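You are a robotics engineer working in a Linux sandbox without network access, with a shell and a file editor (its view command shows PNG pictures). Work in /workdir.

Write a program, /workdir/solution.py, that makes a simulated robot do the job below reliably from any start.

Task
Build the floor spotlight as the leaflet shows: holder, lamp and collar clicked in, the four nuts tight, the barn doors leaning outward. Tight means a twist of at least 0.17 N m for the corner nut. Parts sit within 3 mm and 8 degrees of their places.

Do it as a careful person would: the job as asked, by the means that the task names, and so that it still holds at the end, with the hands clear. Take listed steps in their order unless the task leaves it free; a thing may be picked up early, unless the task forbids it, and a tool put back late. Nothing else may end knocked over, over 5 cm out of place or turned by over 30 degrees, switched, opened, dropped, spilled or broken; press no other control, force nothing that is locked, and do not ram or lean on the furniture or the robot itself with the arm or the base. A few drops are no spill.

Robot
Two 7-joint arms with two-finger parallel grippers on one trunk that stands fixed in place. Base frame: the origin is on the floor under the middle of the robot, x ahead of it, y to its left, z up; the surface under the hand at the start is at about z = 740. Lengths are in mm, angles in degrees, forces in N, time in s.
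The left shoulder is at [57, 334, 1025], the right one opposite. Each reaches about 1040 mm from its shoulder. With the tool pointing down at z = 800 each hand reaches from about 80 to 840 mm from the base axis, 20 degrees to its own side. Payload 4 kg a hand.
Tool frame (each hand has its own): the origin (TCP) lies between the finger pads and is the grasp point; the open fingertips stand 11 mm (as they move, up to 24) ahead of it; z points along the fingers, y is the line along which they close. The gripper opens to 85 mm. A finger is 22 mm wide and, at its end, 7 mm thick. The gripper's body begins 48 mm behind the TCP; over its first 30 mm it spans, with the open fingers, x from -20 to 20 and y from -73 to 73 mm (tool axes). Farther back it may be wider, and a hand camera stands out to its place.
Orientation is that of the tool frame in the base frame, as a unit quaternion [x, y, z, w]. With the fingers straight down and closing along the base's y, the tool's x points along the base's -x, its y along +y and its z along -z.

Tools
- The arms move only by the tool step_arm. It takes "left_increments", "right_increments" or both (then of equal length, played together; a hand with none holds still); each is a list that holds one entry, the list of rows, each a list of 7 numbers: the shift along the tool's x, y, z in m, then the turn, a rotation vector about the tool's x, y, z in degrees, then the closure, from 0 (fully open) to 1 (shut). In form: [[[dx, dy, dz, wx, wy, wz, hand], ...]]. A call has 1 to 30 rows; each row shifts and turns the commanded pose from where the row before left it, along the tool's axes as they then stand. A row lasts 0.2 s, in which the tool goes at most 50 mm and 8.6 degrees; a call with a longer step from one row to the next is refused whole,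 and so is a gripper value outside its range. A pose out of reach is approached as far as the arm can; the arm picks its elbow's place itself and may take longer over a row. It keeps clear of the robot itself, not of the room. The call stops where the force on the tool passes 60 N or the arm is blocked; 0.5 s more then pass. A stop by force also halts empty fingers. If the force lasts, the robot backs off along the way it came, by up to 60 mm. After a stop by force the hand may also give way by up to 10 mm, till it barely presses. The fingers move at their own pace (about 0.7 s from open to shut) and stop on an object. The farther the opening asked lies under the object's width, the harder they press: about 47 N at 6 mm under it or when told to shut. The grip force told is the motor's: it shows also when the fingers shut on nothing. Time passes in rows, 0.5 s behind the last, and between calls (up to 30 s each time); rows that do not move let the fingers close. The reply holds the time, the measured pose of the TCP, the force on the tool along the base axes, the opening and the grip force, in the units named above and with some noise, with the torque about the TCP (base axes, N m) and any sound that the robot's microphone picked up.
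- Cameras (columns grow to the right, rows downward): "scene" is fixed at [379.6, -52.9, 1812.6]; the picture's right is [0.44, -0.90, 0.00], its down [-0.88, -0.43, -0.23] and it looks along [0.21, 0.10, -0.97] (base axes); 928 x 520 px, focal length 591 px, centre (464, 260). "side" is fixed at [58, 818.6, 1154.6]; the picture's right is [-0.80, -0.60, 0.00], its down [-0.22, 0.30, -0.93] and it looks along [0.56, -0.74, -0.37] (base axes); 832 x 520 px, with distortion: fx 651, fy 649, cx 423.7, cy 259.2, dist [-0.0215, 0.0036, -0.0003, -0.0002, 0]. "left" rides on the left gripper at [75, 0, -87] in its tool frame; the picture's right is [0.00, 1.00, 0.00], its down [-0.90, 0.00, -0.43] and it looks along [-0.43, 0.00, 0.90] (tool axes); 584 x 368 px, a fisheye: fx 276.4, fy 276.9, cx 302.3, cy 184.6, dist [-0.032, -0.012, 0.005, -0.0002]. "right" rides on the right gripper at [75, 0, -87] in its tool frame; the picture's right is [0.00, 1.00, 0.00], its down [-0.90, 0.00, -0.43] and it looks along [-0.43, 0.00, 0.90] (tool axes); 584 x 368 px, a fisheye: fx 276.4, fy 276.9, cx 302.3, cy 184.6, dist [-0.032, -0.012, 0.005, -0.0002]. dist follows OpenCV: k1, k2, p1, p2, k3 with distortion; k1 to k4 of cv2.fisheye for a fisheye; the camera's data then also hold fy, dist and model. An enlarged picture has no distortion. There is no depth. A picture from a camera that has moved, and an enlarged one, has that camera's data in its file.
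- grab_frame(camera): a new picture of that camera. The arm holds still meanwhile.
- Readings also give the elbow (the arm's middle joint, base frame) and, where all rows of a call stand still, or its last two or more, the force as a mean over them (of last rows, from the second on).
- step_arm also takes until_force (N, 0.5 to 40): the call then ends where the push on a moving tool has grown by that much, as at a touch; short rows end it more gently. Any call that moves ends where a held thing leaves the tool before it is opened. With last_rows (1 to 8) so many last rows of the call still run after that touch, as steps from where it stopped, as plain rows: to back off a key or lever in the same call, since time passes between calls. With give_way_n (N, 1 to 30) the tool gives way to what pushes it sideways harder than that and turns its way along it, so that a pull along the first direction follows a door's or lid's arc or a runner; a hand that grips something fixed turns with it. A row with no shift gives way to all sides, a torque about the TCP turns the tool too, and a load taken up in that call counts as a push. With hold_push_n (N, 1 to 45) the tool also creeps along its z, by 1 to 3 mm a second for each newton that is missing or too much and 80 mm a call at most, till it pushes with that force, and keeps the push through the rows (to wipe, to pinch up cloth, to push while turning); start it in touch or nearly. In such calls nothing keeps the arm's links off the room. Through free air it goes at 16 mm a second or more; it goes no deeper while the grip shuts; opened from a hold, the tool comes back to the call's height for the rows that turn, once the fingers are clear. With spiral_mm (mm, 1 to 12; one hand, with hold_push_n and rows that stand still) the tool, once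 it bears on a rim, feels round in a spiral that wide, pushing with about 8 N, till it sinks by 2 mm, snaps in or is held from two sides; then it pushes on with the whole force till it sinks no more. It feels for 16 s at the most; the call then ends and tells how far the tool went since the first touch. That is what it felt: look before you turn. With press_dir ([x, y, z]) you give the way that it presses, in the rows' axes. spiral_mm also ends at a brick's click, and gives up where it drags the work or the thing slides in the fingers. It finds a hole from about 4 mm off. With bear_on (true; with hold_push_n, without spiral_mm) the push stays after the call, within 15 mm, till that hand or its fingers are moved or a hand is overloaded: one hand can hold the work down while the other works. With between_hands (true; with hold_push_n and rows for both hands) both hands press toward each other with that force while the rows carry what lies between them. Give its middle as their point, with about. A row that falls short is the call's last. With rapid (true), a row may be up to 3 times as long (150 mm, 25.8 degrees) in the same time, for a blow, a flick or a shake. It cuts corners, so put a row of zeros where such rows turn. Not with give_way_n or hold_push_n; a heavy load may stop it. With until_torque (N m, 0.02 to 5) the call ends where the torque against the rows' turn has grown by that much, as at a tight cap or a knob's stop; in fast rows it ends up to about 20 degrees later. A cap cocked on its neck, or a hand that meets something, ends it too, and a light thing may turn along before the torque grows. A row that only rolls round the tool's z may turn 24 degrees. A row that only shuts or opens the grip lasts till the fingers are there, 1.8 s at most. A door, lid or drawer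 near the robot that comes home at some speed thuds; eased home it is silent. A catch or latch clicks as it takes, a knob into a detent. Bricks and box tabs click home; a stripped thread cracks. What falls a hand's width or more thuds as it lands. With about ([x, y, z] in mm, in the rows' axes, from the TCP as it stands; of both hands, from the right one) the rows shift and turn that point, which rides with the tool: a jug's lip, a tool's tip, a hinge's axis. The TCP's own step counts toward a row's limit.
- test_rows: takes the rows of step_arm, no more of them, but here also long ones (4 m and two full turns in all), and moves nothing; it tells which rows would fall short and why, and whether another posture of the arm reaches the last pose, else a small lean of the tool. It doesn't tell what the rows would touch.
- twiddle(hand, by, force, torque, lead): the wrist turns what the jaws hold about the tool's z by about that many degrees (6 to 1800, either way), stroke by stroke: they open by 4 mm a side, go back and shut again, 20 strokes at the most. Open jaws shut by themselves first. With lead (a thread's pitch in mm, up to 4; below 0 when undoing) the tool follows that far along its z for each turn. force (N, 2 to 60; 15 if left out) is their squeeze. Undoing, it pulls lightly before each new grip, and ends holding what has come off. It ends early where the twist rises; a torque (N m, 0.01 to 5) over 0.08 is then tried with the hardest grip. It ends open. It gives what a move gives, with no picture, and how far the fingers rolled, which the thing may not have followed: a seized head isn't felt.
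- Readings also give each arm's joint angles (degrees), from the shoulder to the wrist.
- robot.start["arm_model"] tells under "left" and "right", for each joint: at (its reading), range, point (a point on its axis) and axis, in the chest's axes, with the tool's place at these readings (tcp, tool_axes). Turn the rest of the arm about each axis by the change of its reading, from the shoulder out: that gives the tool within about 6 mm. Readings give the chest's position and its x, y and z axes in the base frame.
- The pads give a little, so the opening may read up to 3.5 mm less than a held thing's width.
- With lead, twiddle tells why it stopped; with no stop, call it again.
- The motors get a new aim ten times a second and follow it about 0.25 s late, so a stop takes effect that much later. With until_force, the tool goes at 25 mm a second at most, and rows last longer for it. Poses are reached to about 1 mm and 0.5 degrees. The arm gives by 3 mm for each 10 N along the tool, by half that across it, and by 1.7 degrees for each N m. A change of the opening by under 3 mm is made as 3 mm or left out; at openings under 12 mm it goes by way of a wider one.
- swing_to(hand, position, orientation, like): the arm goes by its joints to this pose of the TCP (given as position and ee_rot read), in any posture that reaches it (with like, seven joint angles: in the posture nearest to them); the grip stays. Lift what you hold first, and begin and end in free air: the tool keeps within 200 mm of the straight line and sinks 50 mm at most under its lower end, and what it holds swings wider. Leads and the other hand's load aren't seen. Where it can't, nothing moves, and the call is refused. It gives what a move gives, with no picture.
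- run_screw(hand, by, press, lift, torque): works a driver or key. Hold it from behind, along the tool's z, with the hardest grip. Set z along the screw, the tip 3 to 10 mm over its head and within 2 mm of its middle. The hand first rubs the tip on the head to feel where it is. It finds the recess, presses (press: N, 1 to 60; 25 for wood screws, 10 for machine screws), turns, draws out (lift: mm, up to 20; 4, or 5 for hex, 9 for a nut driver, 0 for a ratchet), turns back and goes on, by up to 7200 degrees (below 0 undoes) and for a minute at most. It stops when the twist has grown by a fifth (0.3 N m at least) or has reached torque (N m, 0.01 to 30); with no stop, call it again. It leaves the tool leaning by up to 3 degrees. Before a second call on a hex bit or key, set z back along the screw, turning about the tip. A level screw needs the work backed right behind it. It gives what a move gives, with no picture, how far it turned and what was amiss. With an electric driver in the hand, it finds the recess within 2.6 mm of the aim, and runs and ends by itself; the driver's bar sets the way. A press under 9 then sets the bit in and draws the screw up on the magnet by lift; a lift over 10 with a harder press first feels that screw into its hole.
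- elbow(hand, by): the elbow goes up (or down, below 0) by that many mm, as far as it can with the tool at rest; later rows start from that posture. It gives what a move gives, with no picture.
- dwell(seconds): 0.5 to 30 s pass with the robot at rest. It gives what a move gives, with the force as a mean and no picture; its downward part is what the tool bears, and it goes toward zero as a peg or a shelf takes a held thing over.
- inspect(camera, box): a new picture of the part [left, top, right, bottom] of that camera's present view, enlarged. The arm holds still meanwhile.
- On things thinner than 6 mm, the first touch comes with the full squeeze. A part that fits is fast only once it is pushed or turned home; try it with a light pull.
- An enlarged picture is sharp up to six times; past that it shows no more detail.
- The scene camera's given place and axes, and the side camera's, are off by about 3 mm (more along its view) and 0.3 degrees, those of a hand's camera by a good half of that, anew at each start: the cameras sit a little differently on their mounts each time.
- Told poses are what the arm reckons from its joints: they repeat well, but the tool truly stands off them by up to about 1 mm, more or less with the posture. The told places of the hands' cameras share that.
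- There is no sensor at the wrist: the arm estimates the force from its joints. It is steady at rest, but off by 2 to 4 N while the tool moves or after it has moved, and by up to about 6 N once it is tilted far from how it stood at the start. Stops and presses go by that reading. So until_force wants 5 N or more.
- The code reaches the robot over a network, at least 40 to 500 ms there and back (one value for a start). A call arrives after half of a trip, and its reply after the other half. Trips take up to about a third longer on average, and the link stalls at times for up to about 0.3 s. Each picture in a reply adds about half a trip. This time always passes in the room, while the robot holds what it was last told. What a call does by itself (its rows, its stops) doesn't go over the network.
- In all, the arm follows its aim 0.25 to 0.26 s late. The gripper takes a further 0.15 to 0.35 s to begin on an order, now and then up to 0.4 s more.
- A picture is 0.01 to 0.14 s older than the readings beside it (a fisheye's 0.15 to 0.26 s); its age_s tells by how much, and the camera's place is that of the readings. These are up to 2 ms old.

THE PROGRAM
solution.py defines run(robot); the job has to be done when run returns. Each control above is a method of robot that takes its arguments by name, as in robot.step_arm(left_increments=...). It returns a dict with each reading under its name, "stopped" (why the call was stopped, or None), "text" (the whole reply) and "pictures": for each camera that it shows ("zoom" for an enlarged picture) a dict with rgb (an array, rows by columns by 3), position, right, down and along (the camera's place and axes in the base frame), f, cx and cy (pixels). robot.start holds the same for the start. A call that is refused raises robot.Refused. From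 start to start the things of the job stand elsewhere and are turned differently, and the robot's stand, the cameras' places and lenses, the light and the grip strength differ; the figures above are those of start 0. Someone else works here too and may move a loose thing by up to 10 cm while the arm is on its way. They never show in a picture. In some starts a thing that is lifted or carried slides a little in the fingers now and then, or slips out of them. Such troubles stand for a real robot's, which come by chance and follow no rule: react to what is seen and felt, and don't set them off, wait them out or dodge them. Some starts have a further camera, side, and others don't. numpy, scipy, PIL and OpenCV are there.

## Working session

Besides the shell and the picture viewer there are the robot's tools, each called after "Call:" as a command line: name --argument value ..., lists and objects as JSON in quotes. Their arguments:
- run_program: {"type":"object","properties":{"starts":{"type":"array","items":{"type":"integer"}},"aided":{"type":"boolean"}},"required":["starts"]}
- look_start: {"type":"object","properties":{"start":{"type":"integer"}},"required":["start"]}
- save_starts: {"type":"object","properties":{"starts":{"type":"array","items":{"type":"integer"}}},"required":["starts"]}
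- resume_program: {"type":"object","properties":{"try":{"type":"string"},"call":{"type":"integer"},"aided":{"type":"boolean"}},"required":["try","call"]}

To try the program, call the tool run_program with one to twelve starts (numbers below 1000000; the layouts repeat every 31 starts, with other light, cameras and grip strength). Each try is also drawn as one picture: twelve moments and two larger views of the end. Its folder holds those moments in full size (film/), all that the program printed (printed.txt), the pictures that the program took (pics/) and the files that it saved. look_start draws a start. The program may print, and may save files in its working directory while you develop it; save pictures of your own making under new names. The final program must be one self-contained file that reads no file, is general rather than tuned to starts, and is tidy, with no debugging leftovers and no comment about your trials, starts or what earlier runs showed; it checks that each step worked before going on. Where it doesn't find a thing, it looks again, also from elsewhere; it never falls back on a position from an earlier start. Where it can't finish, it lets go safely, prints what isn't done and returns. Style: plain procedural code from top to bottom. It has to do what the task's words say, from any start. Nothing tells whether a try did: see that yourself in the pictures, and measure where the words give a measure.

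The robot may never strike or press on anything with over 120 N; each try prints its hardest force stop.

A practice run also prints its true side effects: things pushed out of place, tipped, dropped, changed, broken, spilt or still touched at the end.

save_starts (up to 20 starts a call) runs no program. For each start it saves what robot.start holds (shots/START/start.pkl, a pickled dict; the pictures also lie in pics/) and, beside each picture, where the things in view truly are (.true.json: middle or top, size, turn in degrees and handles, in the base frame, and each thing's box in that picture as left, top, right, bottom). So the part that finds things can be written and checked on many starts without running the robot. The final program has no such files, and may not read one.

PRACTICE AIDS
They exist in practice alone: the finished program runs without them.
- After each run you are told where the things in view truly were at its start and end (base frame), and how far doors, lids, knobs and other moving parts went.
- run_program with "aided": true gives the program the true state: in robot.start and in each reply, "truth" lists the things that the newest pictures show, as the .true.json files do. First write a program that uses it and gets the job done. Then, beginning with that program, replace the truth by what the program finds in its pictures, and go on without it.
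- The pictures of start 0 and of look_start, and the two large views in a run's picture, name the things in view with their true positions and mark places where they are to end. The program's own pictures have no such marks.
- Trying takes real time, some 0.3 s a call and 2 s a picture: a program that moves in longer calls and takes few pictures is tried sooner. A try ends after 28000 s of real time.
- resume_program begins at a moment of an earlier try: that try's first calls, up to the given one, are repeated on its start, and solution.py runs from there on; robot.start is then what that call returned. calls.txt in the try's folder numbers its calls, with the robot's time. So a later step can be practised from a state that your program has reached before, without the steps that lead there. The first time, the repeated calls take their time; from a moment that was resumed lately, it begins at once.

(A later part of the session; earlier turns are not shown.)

```bash
cd /workdir && ls && wc -l dev/*.py && ls runs | tail -30
```

```text
dev
pics
runs
shots
solution.py
start0
tmp
     9 dev/dbg.py
    25 dev/e1.py
    46 dev/e2.py
    66 dev/e3.py
    34 dev/e4.py
    16 dev/e5.py
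    23 dev/e6.py
   109 dev/harness.py
    24 dev/kin_test.py
    80 dev/lib0.py
    47 dev/meas.py
    12 dev/mont.py
   198 dev/old_p1_arm.py
   226 dev/p1_arm.py
   188 dev/p2_mesh.py
   158 dev/p3_parts.py
   351 dev/p4_find.py
   418 dev/p5_plan.py
   126 dev/p6_see.py
   196 dev/p7_move.py
   311 dev/p8_job.py
   424 dev/p9_seat.py
  3087 total
038_start240
038_start241
038_start244
038_start247
039_start249
039_start250
039_start251
039_start252
039_start255
039_start257
039_start258
039_start259
039_start263
039_start273
039_start274
039_start277
040_start249
041_start252
042_start249
042_start250
042_start251
042_start252
042_start255
042_start257
042_start258
042_start259
042_start263
042_start273
042_start274
042_start277
```

```bash
cd /workdir && cat dev/p8_job.py
```

```text
# ---------------------------------------------------------------- knowing where things are

def loose(kind):
    return [thing for thing in of_kind(kind) if "seat" not in thing]


def forget(thing):
    state["haunts"].append((thing["kind"], thing["pose"]))
    state["things"] = [other for other in state["things"] if other is not thing]


def decks():
    """The middles of the chassis' top and of its floor."""
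    return [carry(state["chassis"]["pose"], Z * height) for height in (POST_TOP + 18, FLOOR)]


def lose(thing):
    """Notes that the thing has to be sought: where it was and, if that is near the chassis, on what is built."""
    forget(thing)
    below, (top, floor) = np.append(centre_of(thing)[:2], TABLE), decks()
    distance = norm((below - top)[:2])
    state["look at"] = [top, floor, below] if distance < 75 else [below, floor, top] if distance < 200 else [below]
    raise Trouble("the %s is not where it was" % thing["kind"])


def survey():
    """Seeks what is missing in the scene camera's pictures."""
    for hand in HANDS:
        park(hand)
    pictures, known = scene_tiles(), len(state["things"])
    read_table(pictures, plan_view(pictures, (-50, -750), (1100, 1150), 1.5))
    for thing in state["things"][known:]:
        thing.update(survey=state["readings"]["time"], unsure=known > 0 or thing.get("unsure") or thing["kind"] in ("leaf", "lamp", "mount"))
    return pictures


def study(point, half):
    """Seeks what is missing within half (mm) of the point and at its level, with a hand's camera and from three sides.
    What shows small or at the rim of the pictures stays doubtful."""
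    cost, hand, poses = vantage(point + 10 * Z, max(1.8 * half, 180))
    if cost == np.inf:
        return
    park(other_than(hand))
    set_grip(hand, 85)
    pictures, views, known = [], [], len(state["things"])
    for pose in poses:
        travel(hand, pose)
        pictures.append(look(hand, point + 10 * Z, half))
        views.append(plan_view(pictures[-1:], point[:2] - half, point[:2] + half, 1.0, point[2]))
        views[-1]["image"][silhouette(*hand_solid(hand), views[-1])] = 0
    read_close_up(pictures, views)
    for thing in state["things"][known:]:
        margin = half - radius_of(SHAPES[thing["kind"]])
        thing["unsure"] = margin > 60 or norm((centre_of(thing) - point)[:2]) > margin
    if not missing():
        state["look at"] = []


def make_sure(thing):
    """Finds a doubtful thing anew from nearby, or notes that it is none."""
    count, place, shape = len(of_kind(thing["kind"])), centre_of(thing), SHAPES[thing["kind"]]
    bottom = carry(thing["pose"], shape["points"])[:, 2].min()
    place[2] = bottom if bottom > TABLE + 5 and norm((place - decks()[0])[:2]) < 110 else TABLE
    forget(thing)
    study(place, radius_of(shape) + 55)
    if len(of_kind(thing["kind"])) < count:
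        state["refuted"].append((thing["kind"], thing["pose"][:3, 3]))
        lose(thing)


def seek(kind):
    """Looks for a loose part of that kind: from above, then from nearby all over the table and on the chassis."""
    survey()
    low, high = state["table"].min(0), state["table"].max(0)
    places = [np.array([x, y, TABLE]) for y in np.arange(high[1] - 130, low[1], -200) for x in np.arange(low[0] + 130, high[0], 200)]
    for place in places + decks():
        if not loose(kind) and inland([place])[0] > -30:
            study(place, 150)
    if not loose(kind):
        state["refuted"], state["troubles"] = [], state["troubles"] + 3
        raise Trouble("no %s is to be seen" % kind)


def find_chassis():
    """Finds the chassis, and its front by the label. What is built on it goes along."""
    if "chassis" in state:
        move(state["chassis"], shift(x=5000) @ state["chassis"]["pose"])
        state["things"] = [thing for thing in state["things"] if thing is not state["chassis"]]
    for _ in range(3):
        pictures = survey()
        for chassis in of_kind("chassis"):
            chassis["pose"] = max((chassis["pose"] @ like for like in likes("chassis")),
                                  key=lambda pose: sum(lettering(picture, pose) for picture in pictures))
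            if "chassis" in state:
                move(state["chassis"], chassis["pose"])
            else:
                state["things"].append({"kind": "studs", "pose": chassis["pose"], "seat": np.eye(4)})
            chassis["seat"], state["chassis"] = np.eye(4), chassis
            return
    raise Trouble("the chassis is not to be seen")


def enough(score):
    """Whether so many of a thing's edges show that it is there. Less will do each time a step has gone wrong."""
    return score > 0.38 * 0.9 ** min(state["troubles"], 6)


def settle(thing, pose):
    """Sets a thing to its pose as seen from nearby. The scene camera's error, thus known, is taken off what it saw with it."""
    survey_time, error = thing.pop("survey", None), pose[:3, 3] - thing["pose"][:3, 3]
    for other in state["things"]:
        if other.get("survey", -1) == survey_time and angle_between(pose[2, :3], thing["pose"][2, :3]) < 1:
            move(other, shift(*error[:2]) @ other["pose"])
    thing["pose"] = laid_flat(thing["kind"], pose)


def play_of(thing):
    """How far off a thing's pose may be: little in height and tilt if it lies flat or stands upright."""
    flat = min(angle_between(thing["pose"][2, :3], lie[2, :3]) for lie in (*KINDS[thing["kind"]]["lies"], np.eye(4))) < 3
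    if not KINDS[thing["kind"]]["loose"]:
        return 2, 2, 0.1, 0.1, 0.1, 3
    return (2, 2, 1, 0.3, 0.3, 3) if flat and thing["kind"] != "mount" else (2, 2, 2, 3, 3, 3)


def refine(hand, thing):
    """Looks at a thing and its neighbours from where the hand is, and corrects their poses."""
    half = radius_of(SHAPES[thing["kind"]]) + 45
    picture = look(hand, centre_of(thing), half)
    pose, score = locate(thing, [picture], 14, play_of(thing))
    if not enough(score):
        lose(thing)
    settle(thing, pose)
    for other in state["things"]:
        if "survey" in other and "seat" not in other and other["kind"] != "leaflet" \
                and norm(centre_of(other) - centre_of(thing)) < half + radius_of(SHAPES[other["kind"]]) / 2:
            pose, score = locate(other, [picture], 6, play_of(other), swivel=2)
            if score > 0.45:
                other["pose"] = pose
                del other["survey"]


def refine_assembly(hand):
    """Looks at what is built from where the hand is, and corrects its pose: by the mount, once that hides the chassis."""
    picture, play = look(hand, carry(state["chassis"]["pose"], Z * 90), 105), (2, 2, 0.7, 0.15, 0.15, 2)
    for marker in [mount for mount in of_kind("mount") if "seat" in mount] + [state["chassis"]]:
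        pose, score = locate(marker, [picture], 14, play, swivel=3)
        if score < 0.5:
            farther, better = locate(marker, [picture], 30, play, swivel=18)
            pose, score = (farther, better) if better > score + 0.08 else (pose, score)
        if enough(score):
            state["chassis"].pop("survey", None)
            return move(state["chassis"], pose @ inv(marker["pose"]) @ state["chassis"]["pose"])
    find_chassis()
    raise Trouble("the chassis is not where it was")


def seat_of(step):
    host = of_kind(step["host"])[0]
    return host["pose"] @ inv(host["seat"]) @ step["seat"]


# ---------------------------------------------------------------- taking and passing on

def slide_axes(hand):
    """The ways in which a part can slide in the fingers, and the axis about which it can turn there."""
    return tool(hand)[:3, (2, 0, 1)]


def gripped(hand, grip):
    return max(0.9, grip["width"] - 5) < reading(hand, "grip_width") < grip["width"] + 3


def check_hold():
    """Makes sure that the part is still in the hand, and measures how it sits there."""
    hold = state["hold"]
    hand, thing, grip = hold["hand"], hold["thing"], hold["grip"]
    carry_along()
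    if not gripped(hand, grip):
        raise Trouble("the %s has slipped" % thing["kind"])
    if facing(thing, (tool(hand) @ state["lenses"][hand]["mount"])[:3, 3]) < 0.25:
        return
    picture, firm = look(hand, centre_of(thing), radius_of(SHAPES[thing["kind"]]) + 12), grip["cost"] < 1.5
    play = (1, 1, 0.25, 0.7, 0.7, 3) if firm else (1.5, 1.5, 1, 4, 2, 4)
    sights = [locate(thing, [picture], 5, play, slide_axes(hand), 9)]
    for twist in () if sights[0][1] > (0.55 if firm else 0.65) else (0,) if firm else (0, 10, -10):
        thing["pose"] = tool(hand) @ turn_z(twist) @ inv(grip["frame"])
        pose, score = locate(thing, [picture], 15, np.maximum(play, (2, 2, 0, 0, 0, 5)), slide_axes(hand), 35)
        sights.append((pose, score - (0.15 if firm else 0.05)))
    thing["pose"], score = max(sights, key=lambda sight: sight[1])
    hold["grip"] = {**grip, "frame": inv(thing["pose"]) @ tool(hand)}
    if not enough(score + 0.03):
        put_aside()
        raise Trouble("the %s sits badly in the hand" % thing["kind"])


def close_on(hand, thing, grip):
    """Goes in from a little way off and grips the thing. For a shallow grip the fingertips ride on the table."""
    goal = thing["pose"] @ grip["frame"]
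    if over_table(goal, grip) < 1.2:
        goal = shift(z=-0.6 - over_table(goal, grip)) @ goal
    line(hand, goal, 5, until_force=8)
    if norm(tool(hand)[:3, 3] - goal[:3, 3]) < 3:
        set_grip(hand, 0)
        if gripped(hand, grip):
            frame = inv(thing["pose"]) @ tool(hand)
            frame = frame @ shift(y=carry(inv(frame), grip["frame"][:3, 3])[1])
            return {"hand": hand, "thing": thing, "grip": {**grip, "frame": frame}, "origin": thing["pose"], "came from": goal[:3, 3]}
    open_and_leave(hand, grip)
    thing.update(views=[], unsure=True)
    state["failed"].append(grip["frame"])
    raise Trouble("the %s could not be gripped" % thing["kind"])


def open_and_leave(hand, grip, back=35):
    set_grip(hand, opening_for(min(grip["width"], reading(hand, "grip_width") + 1)))
    line(hand, state["aim"][hand] @ shift(z=-back), 12)


def lift_for(thing):
    """How far a part has to rise to be free of what holds it."""
    place = carry(inv(state["chassis"]["pose"]) @ thing["pose"], SHAPES[thing["kind"]]["points"])
    return max(40, 140 - place[:, 2].min()) if np.abs(place[:, :2].mean(0)).max() < 56 else 40


def pick_up(thing, way):
    hand, grip, thing["pose"] = way["hand"], way["grip"], way["pose"]
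    set_grip(hand, opening_for(grip["width"]))
    travel(hand, thing["pose"] @ grip["frame"] @ shift(z=-30))
    picture = look(hand, centre_of(thing), radius_of(SHAPES[thing["kind"]]) + 15)
    pose, score = locate(thing, [picture], 3, (0.7, 0.7, 0.4, 0.4, 0.4, 1), swivel=0)
    if not enough(score + 0.05):
        lose(thing)
    thing["pose"], lift = laid_flat(thing["kind"], pose), lift_for(thing)
    state["haunts"].append((thing["kind"], thing["pose"]))
    line(hand, thing["pose"] @ grip["frame"] @ shift(z=-24))
    state["hold"] = close_on(hand, thing, grip)
    line(hand, shift(z=lift) @ state["aim"][hand], 10)
    check_hold()


def slide_clear(thing, plan):
    """Presses the fingertips on the thing and draws it along the table. It then has to be found anew."""
    hand, grip = plan["first"]["hand"], plan["first"]["grip"]
    start = thing["pose"] @ grip["frame"]
    state["slid"].append(plan["slide"])
    set_grip(hand, grip["width"])
    travel(hand, shift(z=8) @ start @ shift(z=-25))
    line(hand, shift(z=8) @ start, 5, until_force=8)
    line(hand, shift(z=-16) @ state["aim"][hand], 4, until_force=5)
    thing.update(views=[], unsure=True)
    if tool(hand)[2, 3] < start[2, 3] + 4:
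        here = state["aim"][hand]
        press(hand, [here] * 6 + straight(here, shift(*plan["slide"]) @ here, max(3, norm(plan["slide"]) / 19)), 9, until_force=18)
        thing["pose"] = shift(*(tool(hand) - start)[:2, 3]) @ thing["pose"]
    line(hand, shift(z=8) @ state["aim"][hand])
    line(hand, state["aim"][hand] @ shift(z=-35), 12)
    if len(state["slid"]) % 3 == 2:
        vary_grips(thing["kind"])


def pass_over(plan):
    hold, grip = state["hold"], plan["taken"]
    giver, taker, thing = hold["hand"], other_than(hold["hand"]), hold["thing"]
    travel(giver, plan["meeting"] @ hold["grip"]["frame"])
    check_hold()
    set_grip(taker, 60)
    travel(taker, thing["pose"] @ grip["frame"] @ shift(z=-80))
    picture = look(taker, centre_of(thing), radius_of(SHAPES[thing["kind"]]) + 15)
    thing["pose"] = locate(thing, [picture], 5, (1.5, 1.5, 1.5, 1, 1, 3), slide_axes(giver))[0]
    set_grip(taker, opening_for(grip["width"]))
    line(taker, thing["pose"] @ grip["frame"] @ shift(z=-28), 20)
    state["hold"] = {**close_on(taker, thing, grip), "origin": hold["origin"]}
    thing["handover"] = thing.get("handover", 0) + 1
    open_and_leave(giver, hold["grip"], 80)
    park(giver)
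    check_hold()


def lower_and_let_go(goal):
    """Lowers the part in the hand till it bears on something, and leaves it there."""
    hold = state["hold"]
    line(hold["hand"], goal, 5, until_force=6)
    carry_along()
    hold["thing"].update(views=[], unsure=hold["thing"]["kind"] in ("leaf", "lamp"))
    state["hold"] = None
    open_and_leave(hold["hand"], hold["grip"])


def set_down(way):
    hold = state["hold"]
    hand, thing = hold["hand"], hold["thing"]
    travel(hand, shift(z=40) @ way["pose"] @ hold["grip"]["frame"])
    lower_and_let_go(shift(z=-2 * SHY) @ way["pose"] @ hold["grip"]["frame"])
    thing.update(pose=resting(thing["kind"], way["pose"]), relay=thing.get("relay", 0) + 1)


def put_aside():
    """Sets the part in the hand down: where it was taken from, else on a free place."""
    hold = state["hold"]
    thing, kind = hold["thing"], hold["thing"]["kind"]
    spots = [spot for spot, _ in free_spots(kind, [thing])[:200:5]]
    options = [[shift(*spot) @ resting(kind, turn_z(yaw) @ placed(lie, (0, 0, 0))) for lie in lies for yaw in range(0, 360, 30)]
               for lies in (KINDS[kind]["lies"], [thing["pose"]]) for spot in spots]
    for poses in [[hold["origin"]]] + options:
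        for way in ways_to_hold(kind, shift(z=SHY) @ poses, [hold["grip"]], [thing], 40, [hold["hand"]]):
            set_down(way)
            thing["unsure"] = True
            return
    lower_and_let_go(shift(z=TABLE - tool(hold["hand"])[2, 3]) @ state["aim"][hold["hand"]])
```

```bash
cd /workdir && cat dev/p9_seat.py
```

```text
# ---------------------------------------------------------------- seating a part

def rise_for(step):
    """How far above its seat a part is clear of all that is built."""
    return max(step["entry"] + (20 if step["kind"] == "nut" else 14), 151 - step["seat"][2, 3])


def ways_to_seat(step, grips, without, hands=HANDS):
    poses = shift(z=step["proud"]) @ seat_of(step) @ likes(step["kind"])
    return ways_to_hold(step["kind"], poses, grips, without, rise_for(step) - step["proud"], hands)


def over_seat(step, height):
    """The pose of the hand that holds its part so high above the seat."""
    return shift(z=height) @ seat_of(step) @ step["like"] @ state["hold"]["grip"]["frame"]


def call_witness(drop):
    """Brings the free hand near the one that holds a part. Returns that hand with each pose from which it is to look."""
    hand = other_than(state["hold"]["hand"])
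    poses = witness_poses(hand, state["hold"]["thing"], drop)
    if poses:
        set_grip(hand, 85)
        travel(hand, poses[0])
        refine_assembly(hand)
    return [(hand, pose) for pose in poses]


def bearings(step, thing, hand, witnesses):
    """Pictures of the part with its host, from the witnesses and from the hand. The first corrects the host's pose;
    the others are brought to agree with it on where the host is."""
    host, pictures = of_kind(step["host"])[0], []
    mouth = carry(seat_of(step), Z * (step["entry"] + SHAPES[step["kind"]]["points"][:, 2].min()))
    for eye, pose in witnesses + [(hand, tool(hand))] * (not witnesses or in_view(hand, mouth)):
        if rows_between(tool(eye), pose) > 0.3:
            travel(eye, pose)
        picture = look(eye, (centre_of(thing) + mouth) / 2, max(65, radius_of(SHAPES[step["kind"]]) + 32))
        seen, score = locate(host, [picture], 3, (1.5, 1.5, 1.5 if pictures else 0.5, 0.1, 0.1, 0.2 if pictures else 1.5), swivel=0)
        if enough(score) and pictures:
            pictures.append({**picture, "pose": host["pose"] @ inv(seen) @ picture["pose"]})
        elif enough(score):
            move(host, seen)
        pictures = pictures or [picture]
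    return pictures


def sight_in_hand(pictures):
    """The pose and score of the part in the hand. Several pictures also show one that has swung round between the pads."""
    hand, thing = state["hold"]["hand"], state["hold"]["thing"]
    if len(pictures) == 1:
        return locate(thing, pictures, 2, (0.3, 0.5, 0.25, 0.4, 0.4, 1), slide_axes(hand), 0)
    pads, held, sights = tool(hand) @ shift(z=18), thing["pose"], []
    for swung in (0, 30, -30, 60, -60):
        if not sights or sights[0][1] < 0.55:
            thing["pose"] = pads @ turn_y(swung) @ inv(pads) @ held
            pose, score = locate(thing, pictures, 9, (2, 2, 2, 2, 2, 4), slide_axes(hand), 20)
            sights.append((pose, score - (0.08 if swung else 0)))
    thing["pose"] = held
    return max(sights, key=lambda sight: sight[1])


def line_up(step):
    """Brings the part in the hand close over its seat and measures it against its host. Returns the witnesses."""
    hold = state["hold"]
    hand, thing, rise = hold["hand"], hold["thing"], rise_for(step)
    hover = over_seat(step, rise)
    aside = raised(hand, shift(*unit(hover[:3, 0] * (1, 1, 0)) * -65) @ hover, 0) if step["kind"] in ("mount", "collar") else None
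    travel(hand, hover if aside is None else aside)
    check_hold()
    if step["kind"] not in FLAT:
        refine_assembly(hand)
        line(hand, over_seat(step, rise))
        line(hand, over_seat(step, min(rise, step["entry"] + 20)), 5, until_force=10)
        carry_along()
    witnesses = call_witness(rise) if step["kind"] in FLAT or step.get("missed") else []
    pose, score = sight_in_hand(bearings(step, thing, hand, witnesses))
    if enough(score):
        hold["grip"] = {**hold["grip"], "frame": inv(pose) @ tool(hand)}
    if not gripped(hand, hold["grip"]) \
            or not ways_to_hold(step["kind"], [shift(z=step["proud"]) @ seat_of(step) @ step["like"]], [hold["grip"]], [thing], 0, [hand]):
        line(hand, shift(z=max(0, hover[2, 3] - tool(hand)[2, 3])) @ state["aim"][hand], 10)
        raise Trouble("the %s sits badly in the hand" % step["kind"])
    return witnesses


def feel_in(step):
    """Lowers the part in the hand till it bears on something, and tries a little to one side each time that this is the rim.
    Returns how far it stays above its place."""
    hand, goal, depth = state["hold"]["hand"], over_seat(step, step["proud"]), step["entry"] - step["proud"]
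    line(hand, shift(z=max(tool(hand)[2, 3] - goal[2, 3], depth + 8)) @ goal)
    line(hand, shift(z=depth + 6) @ goal, 3, until_force=8)
    rim = goal[2, 3] + depth - 1.6
    for count in range(0 if tool(hand)[2, 3] > rim + 10 else 3 if step["snug"] else 14):
        aim = shift(*carry(turn_z(137.5 * count), X * 0.45 * np.sqrt(count))) @ goal
        above, inside, below = (shift(z=height) @ aim for height in (depth + 3, depth - 7, -11))
        line(hand, above)
        follow(hand, straight(state["aim"][hand], inside, 1.3) + straight(inside, below, max(1.5, depth / 20)), until_force=6)
        if step["snug"] and state["clicks"] < step["clicks"]:
            rim = max(rim, tool(hand)[2, 3] - 1.8)
            press(hand, [state["aim"][hand]] * 8, 22, spiral_mm=2.5)
            relieve(hand)
        if tool(hand)[2, 3] < rim or state["clicks"] >= step["clicks"] > 0 or not gripped(hand, state["hold"]["grip"]):
            break
    for _ in range(3):
        height = tool(hand)[2, 3]
        if goal[2, 3] + 1.3 < height < rim and gripped(hand, state["hold"]["grip"]):
            line(hand, shift(z=goal[2, 3] - height - 13) @ state["aim"][hand], max(1.5, depth / 25), until_force=9)
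        if tool(hand)[2, 3] > height - 0.3:
            break
    carry_along()
    return tool(hand)[2, 3] - goal[2, 3]


def put_home(step, way):
    """Puts the part in the hand into its seat and lets go."""
    hold = state["hold"]
    hand, step["like"] = hold["hand"], inv(shift(z=step["proud"]) @ seat_of(step)) @ way["pose"]
    witnesses = line_up(step)
    short = feel_in(step)
    if gripped(hand, hold["grip"]) and short > max(2.4, (step["entry"] - step["proud"]) / 2):
        line(hand, shift(z=max(rise_for(step) - step["proud"] - short, 5)) @ state["aim"][hand], 8)
        step["missed"] = step.get("missed", 0) + 1
        if step["missed"] % 3 == 0:
            park(other_than(hand))
            put_aside()
        raise Trouble("the %s will not go in" % step["kind"])
    state["hold"] = None
    open_and_leave(hand, hold["grip"])
    check_seat(step, hold["thing"], hand, witnesses[-1:], -step["proud"] - 2.5 < short < 2)


def check_seat(step, thing, hand, witnesses, felt_home):
    """Looks whether the part lies in its seat. If so, it is from now on one with the chassis."""
    pictures, let_go = bearings(step, thing, hand, witnesses), thing["pose"]
    seat, foot = seat_of(step) @ step["like"], Z * (SHAPES[step["kind"]]["points"][:, 2].min() + step["entry"] / 2)
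    sagged = [shift(z=step["proud"]) @ seat @ shift(*foot) @ turn_x(-tilt) @ shift(*-foot) for tilt in {0, step["sag"] / 2, step["sag"]}]
    sights = []
    for thing["pose"] in sagged + [let_go]:
        sights.append(locate(thing, pictures, 0, (1, 1, 1.5, 1.5, 1.5, 1.5)))
    pose, score = max(sights, key=lambda sight: sight[1])
    off = carry(pose, foot) - carry(seat, foot)
    slack = 3.7 if felt_home else 2.4
    looks_home = norm(off[:2]) < 1.25 * slack and -slack < off[2] < step["proud"] + slack and angle_between(pose[:3, 2], seat[:3, 2]) < 3.5 + step["sag"]
    if not (looks_home and enough(score + (0.1 if felt_home else -0.15)) or state["clicks"] >= step["clicks"] > 0):
        step["missed"] = step.get("missed", 0) + 1
        pose, score = max((pose, score), locate(thing, pictures, 15, (3, 3, 3, 6, 6, 6), slide_axes(hand), 35), key=lambda sight: sight[1])
        if not enough(score - 0.1):
            lose(thing)
        thing.update(pose=pose, views=[], unsure=False)
        raise Trouble("the %s is not in its seat" % step["kind"])
    thing.update(pose=pose if step["kind"] == "leaf" else seat, seat=step["seat"] @ step["like"])
    step["part"] = thing


def centre_on(hand, part, height):
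    """Corrects the place of a seated part that stands so high above its seat."""
    refine_assembly(hand)
    seat = part["pose"]
    part["pose"] = shift(z=height) @ seat
    picture = look(hand, centre_of(part), radius_of(SHAPES[part["kind"]]) + 20)
    pose, score = locate(part, [picture], 2, (1, 1, 0.4, 0.2, 0.2, 1), swivel=0)
    part["pose"] = shift(*(pose - seat)[:2, 3]) @ seat if enough(score) else seat


def click_in(step):
    """Pushes the seated part straight down with the fingertips, ever harder, till it clicks."""
    part, (top, width) = step["part"], step["push"]
    grips = [{"frame": shift(z=top + step["proud"]) @ turn_z(45) @ DOWN @ turn_y(lean) @ shift(z=-tip_of(width)),
              "width": width, "cost": abs(lean) / 3} for lean in (0, 3, -3, 6, -6, 10, -10)]
    ways = ways_to_hold(step["kind"], part["pose"] @ likes(step["kind"]), grips, [part], 20)
    if not ways:
        raise Trouble("the %s cannot be pushed" % step["kind"])
    way = min(ways, key=lambda way: way["cost"] + way["grip"]["cost"] + norm(centre_of(part) - state["shoulder"][way["hand"]]) / 25)
    hand, frame = way["hand"], inv(part["pose"]) @ way["pose"] @ way["grip"]["frame"]
    park(other_than(hand))
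    set_grip(hand, width)
    travel(hand, shift(z=20) @ part["pose"] @ frame)
    centre_on(hand, part, step["proud"])
    goal = part["pose"] @ frame
    for above in (12, 7, 4):
        line(hand, shift(z=above) @ goal)
    line(hand, shift(z=-8) @ goal, 3, until_force=6)
    lean = np.zeros(3)
    for force in np.repeat((12, 18, 24, 30, 35, 40, 45), 2):
        drift = (goal - tool(hand))[:3, 3] * (1, 1, 0)
        lean += drift
        if press(hand, between(state["aim"][hand], shift(*drift) @ state["aim"][hand], 6), force)["stopped"]:
            lean[:] = 0
            break
        if state["clicks"] >= step["clicks"]:
            break
    line(hand, shift(*(Z * 0.75 * reading(hand, "ft_force")[2] - lean)) @ state["aim"][hand], 6)
    relieve(hand)
    line(hand, shift(z=25) @ state["aim"][hand], 10)
    if state["clicks"] < step["clicks"]:
        step["pushed"] = step.get("pushed", 0) + 1
        if step["pushed"] % 3 == 0 and not step["done"]:
            del step["part"], part["seat"]
        raise Trouble("the %s has not clicked" % step["kind"])


def stroke_for(nut):
    """The hand that can best turn the nut clockwise by rolling its wrist, and its poses on the way, relative to the nut.
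    It leans only as far as its reach demands."""
    points, boxes, best = obstacles(centre_of(nut), [nut]), hand_boxes(22.4, 29), (np.inf,)
    for hand in HANDS:
        outward = centre_of(nut) - state["shoulder"][hand]
        for lean in range(16):
            pivot = shift(*carry(nut["pose"], Z * (10.2 + lean / 25))) @ turn_z(heading(outward)) @ turn_y(-lean)
            tools = np.array([pivot @ turn_z(-yaw) @ DOWN @ shift(z=3.8 - lean / 25 - tip_of(22.4)) for yaw in range(0, 360, 8)])
            strains = strain(hand, shift(z=8) @ tools) + (np.abs(joints_for(hand, tools)[:, 5]) > 135)
            runs = ndimage.label([cost < 1.2 and room(pose, boxes, points) > 0.5 for pose, cost in zip(tools, strains)] * 2)[0]
            run = np.flatnonzero(runs == np.bincount(runs, minlength=2)[1:].argmax() + 1)[:37] % len(tools)
            cost = 30 / max(len(run), 1) + lean / 5 + strains.min() + norm(outward) / 1000
            if len(run) > 9 and cost < best[0]:
                best = cost, hand, inv(nut["pose"]) @ tools[run]
    if best[0] == np.inf:
        raise Trouble("the nut cannot be turned")
    return best[1:]


def holds_twist(hand, poses):
    """Rolls the hand through the poses with open fingers, then with the hardest grip. Tells whether the nut adds the twist asked for."""
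    idle = [follow(hand, [pose])[hand + "_torque"][2] for pose in poses[1:]]
    follow(hand, poses[::-2])
    set_grip(hand, 0)
    twists = sorted(follow(hand, [pose])[hand + "_torque"][2] for pose in poses[1:])
    return np.mean(twists[len(twists) // 2:]) - np.mean(idle) > TIGHT + 0.02


def tighten(step):
    """Screws the nut down, stroke by stroke, till it lies on the mount and is tight. The long strokes are made
    with a light grip, which slips before the chassis turns."""
    nut, tight = step["part"], False
    hand, frames = stroke_for(nut)
    park(other_than(hand))
    set_grip(hand, 29)
    travel(hand, nut["pose"] @ frames[0] @ shift(z=-30))
    height = max(0, step["proud"] - step.setdefault("turns", 0))
    centre_on(hand, nut, height)
    goal, most = shift(z=height) @ nut["pose"] @ frames[0], max(step["turns"] + 2, step["proud"] + 3)
    line(hand, goal @ shift(z=-16))
    line(hand, goal, 4, until_force=8)
    if rows_between(tool(hand), goal, 4) > 1:
        line(hand, goal @ shift(z=-25), 12)
        raise Trouble("the fingers do not get round the nut")
    while step["turns"] < most:
        poses = list(shift(z=max(0, step["proud"] - step["turns"] - 0.7)) @ nut["pose"] @ frames)
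        stroke = poses[::3]
        if step["turns"] > step["proud"]:
            tight, stroke = holds_twist(hand, poses[:9]), poses[9::3]
            if tight:
                break
        set_grip(hand, 19.5)
        if follow(hand, stroke)["stopped"] or not gripped(hand, {"width": 22.4}):
            break
        step["turns"] += (len(poses[::3]) - 1) * 24 / 360
        set_grip(hand, 29)
        follow(hand, poses[::3][::-1])
        raise_elbow(hand)
    open_and_leave(hand, {"width": 21}, 25)
    refine_assembly(hand)
    pose, score = locate(nut, [look(hand, centre_of(nut), 30)], 0, (0.5, 0.5, 3, 0.5, 0.5, 1))
    if not tight or not enough(score) or pose[2, 3] > nut["pose"][2, 3] + 3:
        raise Trouble("the nut is not tight")


# ---------------------------------------------------------------- the job

def plan_for(step):
    """The best part for the step, and the way to get it to its seat."""
    kind, hold, best = step["kind"], state["hold"], ({"cost": np.inf}, None)
    direct = ways_to_seat(step, [hold["grip"]], [hold["thing"]], [hold["hand"]]) if hold else []
    if direct:
        return {"cost": 0, "last": direct[0]}, hold["thing"]
    for thing in [hold["thing"]] if hold else loose(kind):
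        if hold:
            firsts = [{"hand": hold["hand"], "grip": hold["grip"], "cost": 0, "index": -1}]
        else:
            firsts = ways_to_hold(kind, thing["pose"] @ likes(kind), grips_of(kind), [thing], lift_for(thing))
        plan = route(thing, firsts, ways_to_seat(step, grips_of(kind), [thing]))
        awkward = price(plan["first"]) if "first" in plan else np.inf
        awkward += len(state["failed"]) - len(state["slid"]) - (0 if kind in ("leaf", "filter") else 5)
        worth = min(2 * awkward - 7, (6 if "first" in plan else 12) + 3 * state["troubles"])
        if not hold and awkward > 5 and (slide := slide_for(thing))["cost"] < worth:
            plan = {**slide, "cost": slide["cost"] + 20}
        plan["cost"] -= 3 * bool(thing.get("views"))
        if plan["cost"] < best[0]["cost"]:
            best = plan, thing
    return best


def fetch(step):
    """Does the next action that brings a part nearer to the step's seat."""
    if not state["hold"]:
        if state["look at"]:
            return study(state["look at"].pop(0), 150)
        if not loose(step["kind"]):
            return seek(step["kind"])
        for thing in loose(step["kind"]):
            if thing.get("unsure"):
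                return make_sure(thing)
    state["refuted"] = []
    plan, thing = plan_for(step)
    if thing is None:
        if state["hold"]:
            put_aside()
        for thing in loose(step["kind"]):
            thing["unsure"] = True
        vary_grips(step["kind"])
        raise Trouble("there is no way to take a %s to its seat" % step["kind"])
    if not state["hold"]:
        way, views = plan["first"], thing.setdefault("views", [])
        hand, goal = way["hand"], way["pose"] @ way["grip"]["frame"]
        park(other_than(hand))
        if len(views) < 3 and not any(hand == other and norm(turn_vector(inv(view) @ goal)) < 35 for other, view in views):
            set_grip(hand, 70)
            travel(hand, viewpoint(hand, goal))
            refine(hand, thing)
            views.append((hand, goal))
        elif "slide" in plan:
            slide_clear(thing, plan)
        else:
            pick_up(thing, way)
    elif "last" in plan:
        park(other_than(state["hold"]["hand"]))
        put_home(step, plan["last"])
    elif "down" in plan:
        set_down(plan["down"])
    else:
        pass_over(plan)


def recover():
    """Eases the hands after trouble, and notes a part that has slipped out of them."""
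    call("dwell", seconds=2)
    for hand in HANDS:
        relieve(hand)
    hold = state["hold"]
    if hold and not gripped(hold["hand"], hold["grip"]):
        carry_along()
        hold["grip"] = {**hold["grip"], "width": set_grip(hold["hand"], 0)}
        if hold["grip"]["width"] > 0.9:
            put_aside()
        else:
            back = hold["came from"] - tool(hold["hand"])[:3, 3]
            move(hold["thing"], shift(*unit(back) * min(norm(back), 70)) @ hold["thing"]["pose"])
        state["hold"] = None
        lose(hold["thing"])


def advance(step):
    """Does the next action that the step calls for. A part that has sprung out of its catch is clicked in again first.
    What the mount hid on the table is looked at once it is gone."""
    sprung = [other for other in state["steps"] if other["done"] and state["clicks"] < other["clicks"]]
    if sprung and not step["push"] and not state["hold"]:
        click_in(sprung[-1])
    elif "part" not in step:
        fetch(step)
    elif state["clicks"] < step["clicks"]:
        click_in(step)
    else:
        if step["kind"] == "nut":
            tighten(step)
        step["done"] = True
        if step["kind"] == "mount" and not of_kind("rest"):
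            state["look at"] = [np.append(pose[:2, 3], TABLE) for kind, pose in state["haunts"] if kind == "mount"][:1]


def begin(robot):
    pictures = robot.start["pictures"]
    state.update(robot=robot, readings=dict(robot.start), things=[], refuted=[], haunts=[], grips={}, hold=None, clicks=0, troubles=0,
                 correction=dict.fromkeys(HANDS, np.eye(4)), closure=dict.fromkeys(HANDS, 0.0))
    state["look at"] = []
    state["steps"] = [{**step, "clicks": sum(bool(other["push"]) for other in STEPS[:index + 1]) * bool(step["push"]), "done": False}
                      for index, step in enumerate(STEPS)]
    state["shoulder"] = {hand: np.array(robot.start["chest position"]) + (60, 330 * SIDE[hand], 0) for hand in HANDS}
    state["aim"] = {hand: tool(hand) for hand in HANDS}
    state["lenses"] = {"scene": pictures["scene"], **{hand: {**pictures[hand], "mount": inv(tool(hand)) @ camera_pose(pictures[hand])} for hand in HANDS}}
    for hand in HANDS:
        calibrate(hand)
    find_chassis()


def work_at(step):
    """Acts till the step is done or has gone wrong too often."""
    state.update(troubles=0, failed=[], slid=[])
    troubled = False
    for _ in range(100):
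        try:
            if troubled:
                recover()
            troubled = False
            advance(step)
        except (Trouble, state["robot"].Refused) as trouble:
            print("%s: %s" % (step["kind"], trouble))
            state["troubles"], troubled = state["troubles"] + 1, True
        if step["done"] or state["troubles"] > 12:
            return


def build():
    """Takes the steps in their order, and goes no further than one that cannot be done."""
    for step in state["steps"]:
        if not step["done"]:
            work_at(step)
        if not step["done"]:
            return


def run(robot):
    try:
        begin(robot)
        build()
        if state["hold"]:
            put_aside()
        for hand in HANDS:
            park(hand)
    except (Trouble, robot.Refused) as trouble:
        print(trouble)
    left = [step["kind"] for step in state["steps"] if not step["done"]]
    print("Not done: " + ", ".join(left) if left else "The spotlight is built.")
```

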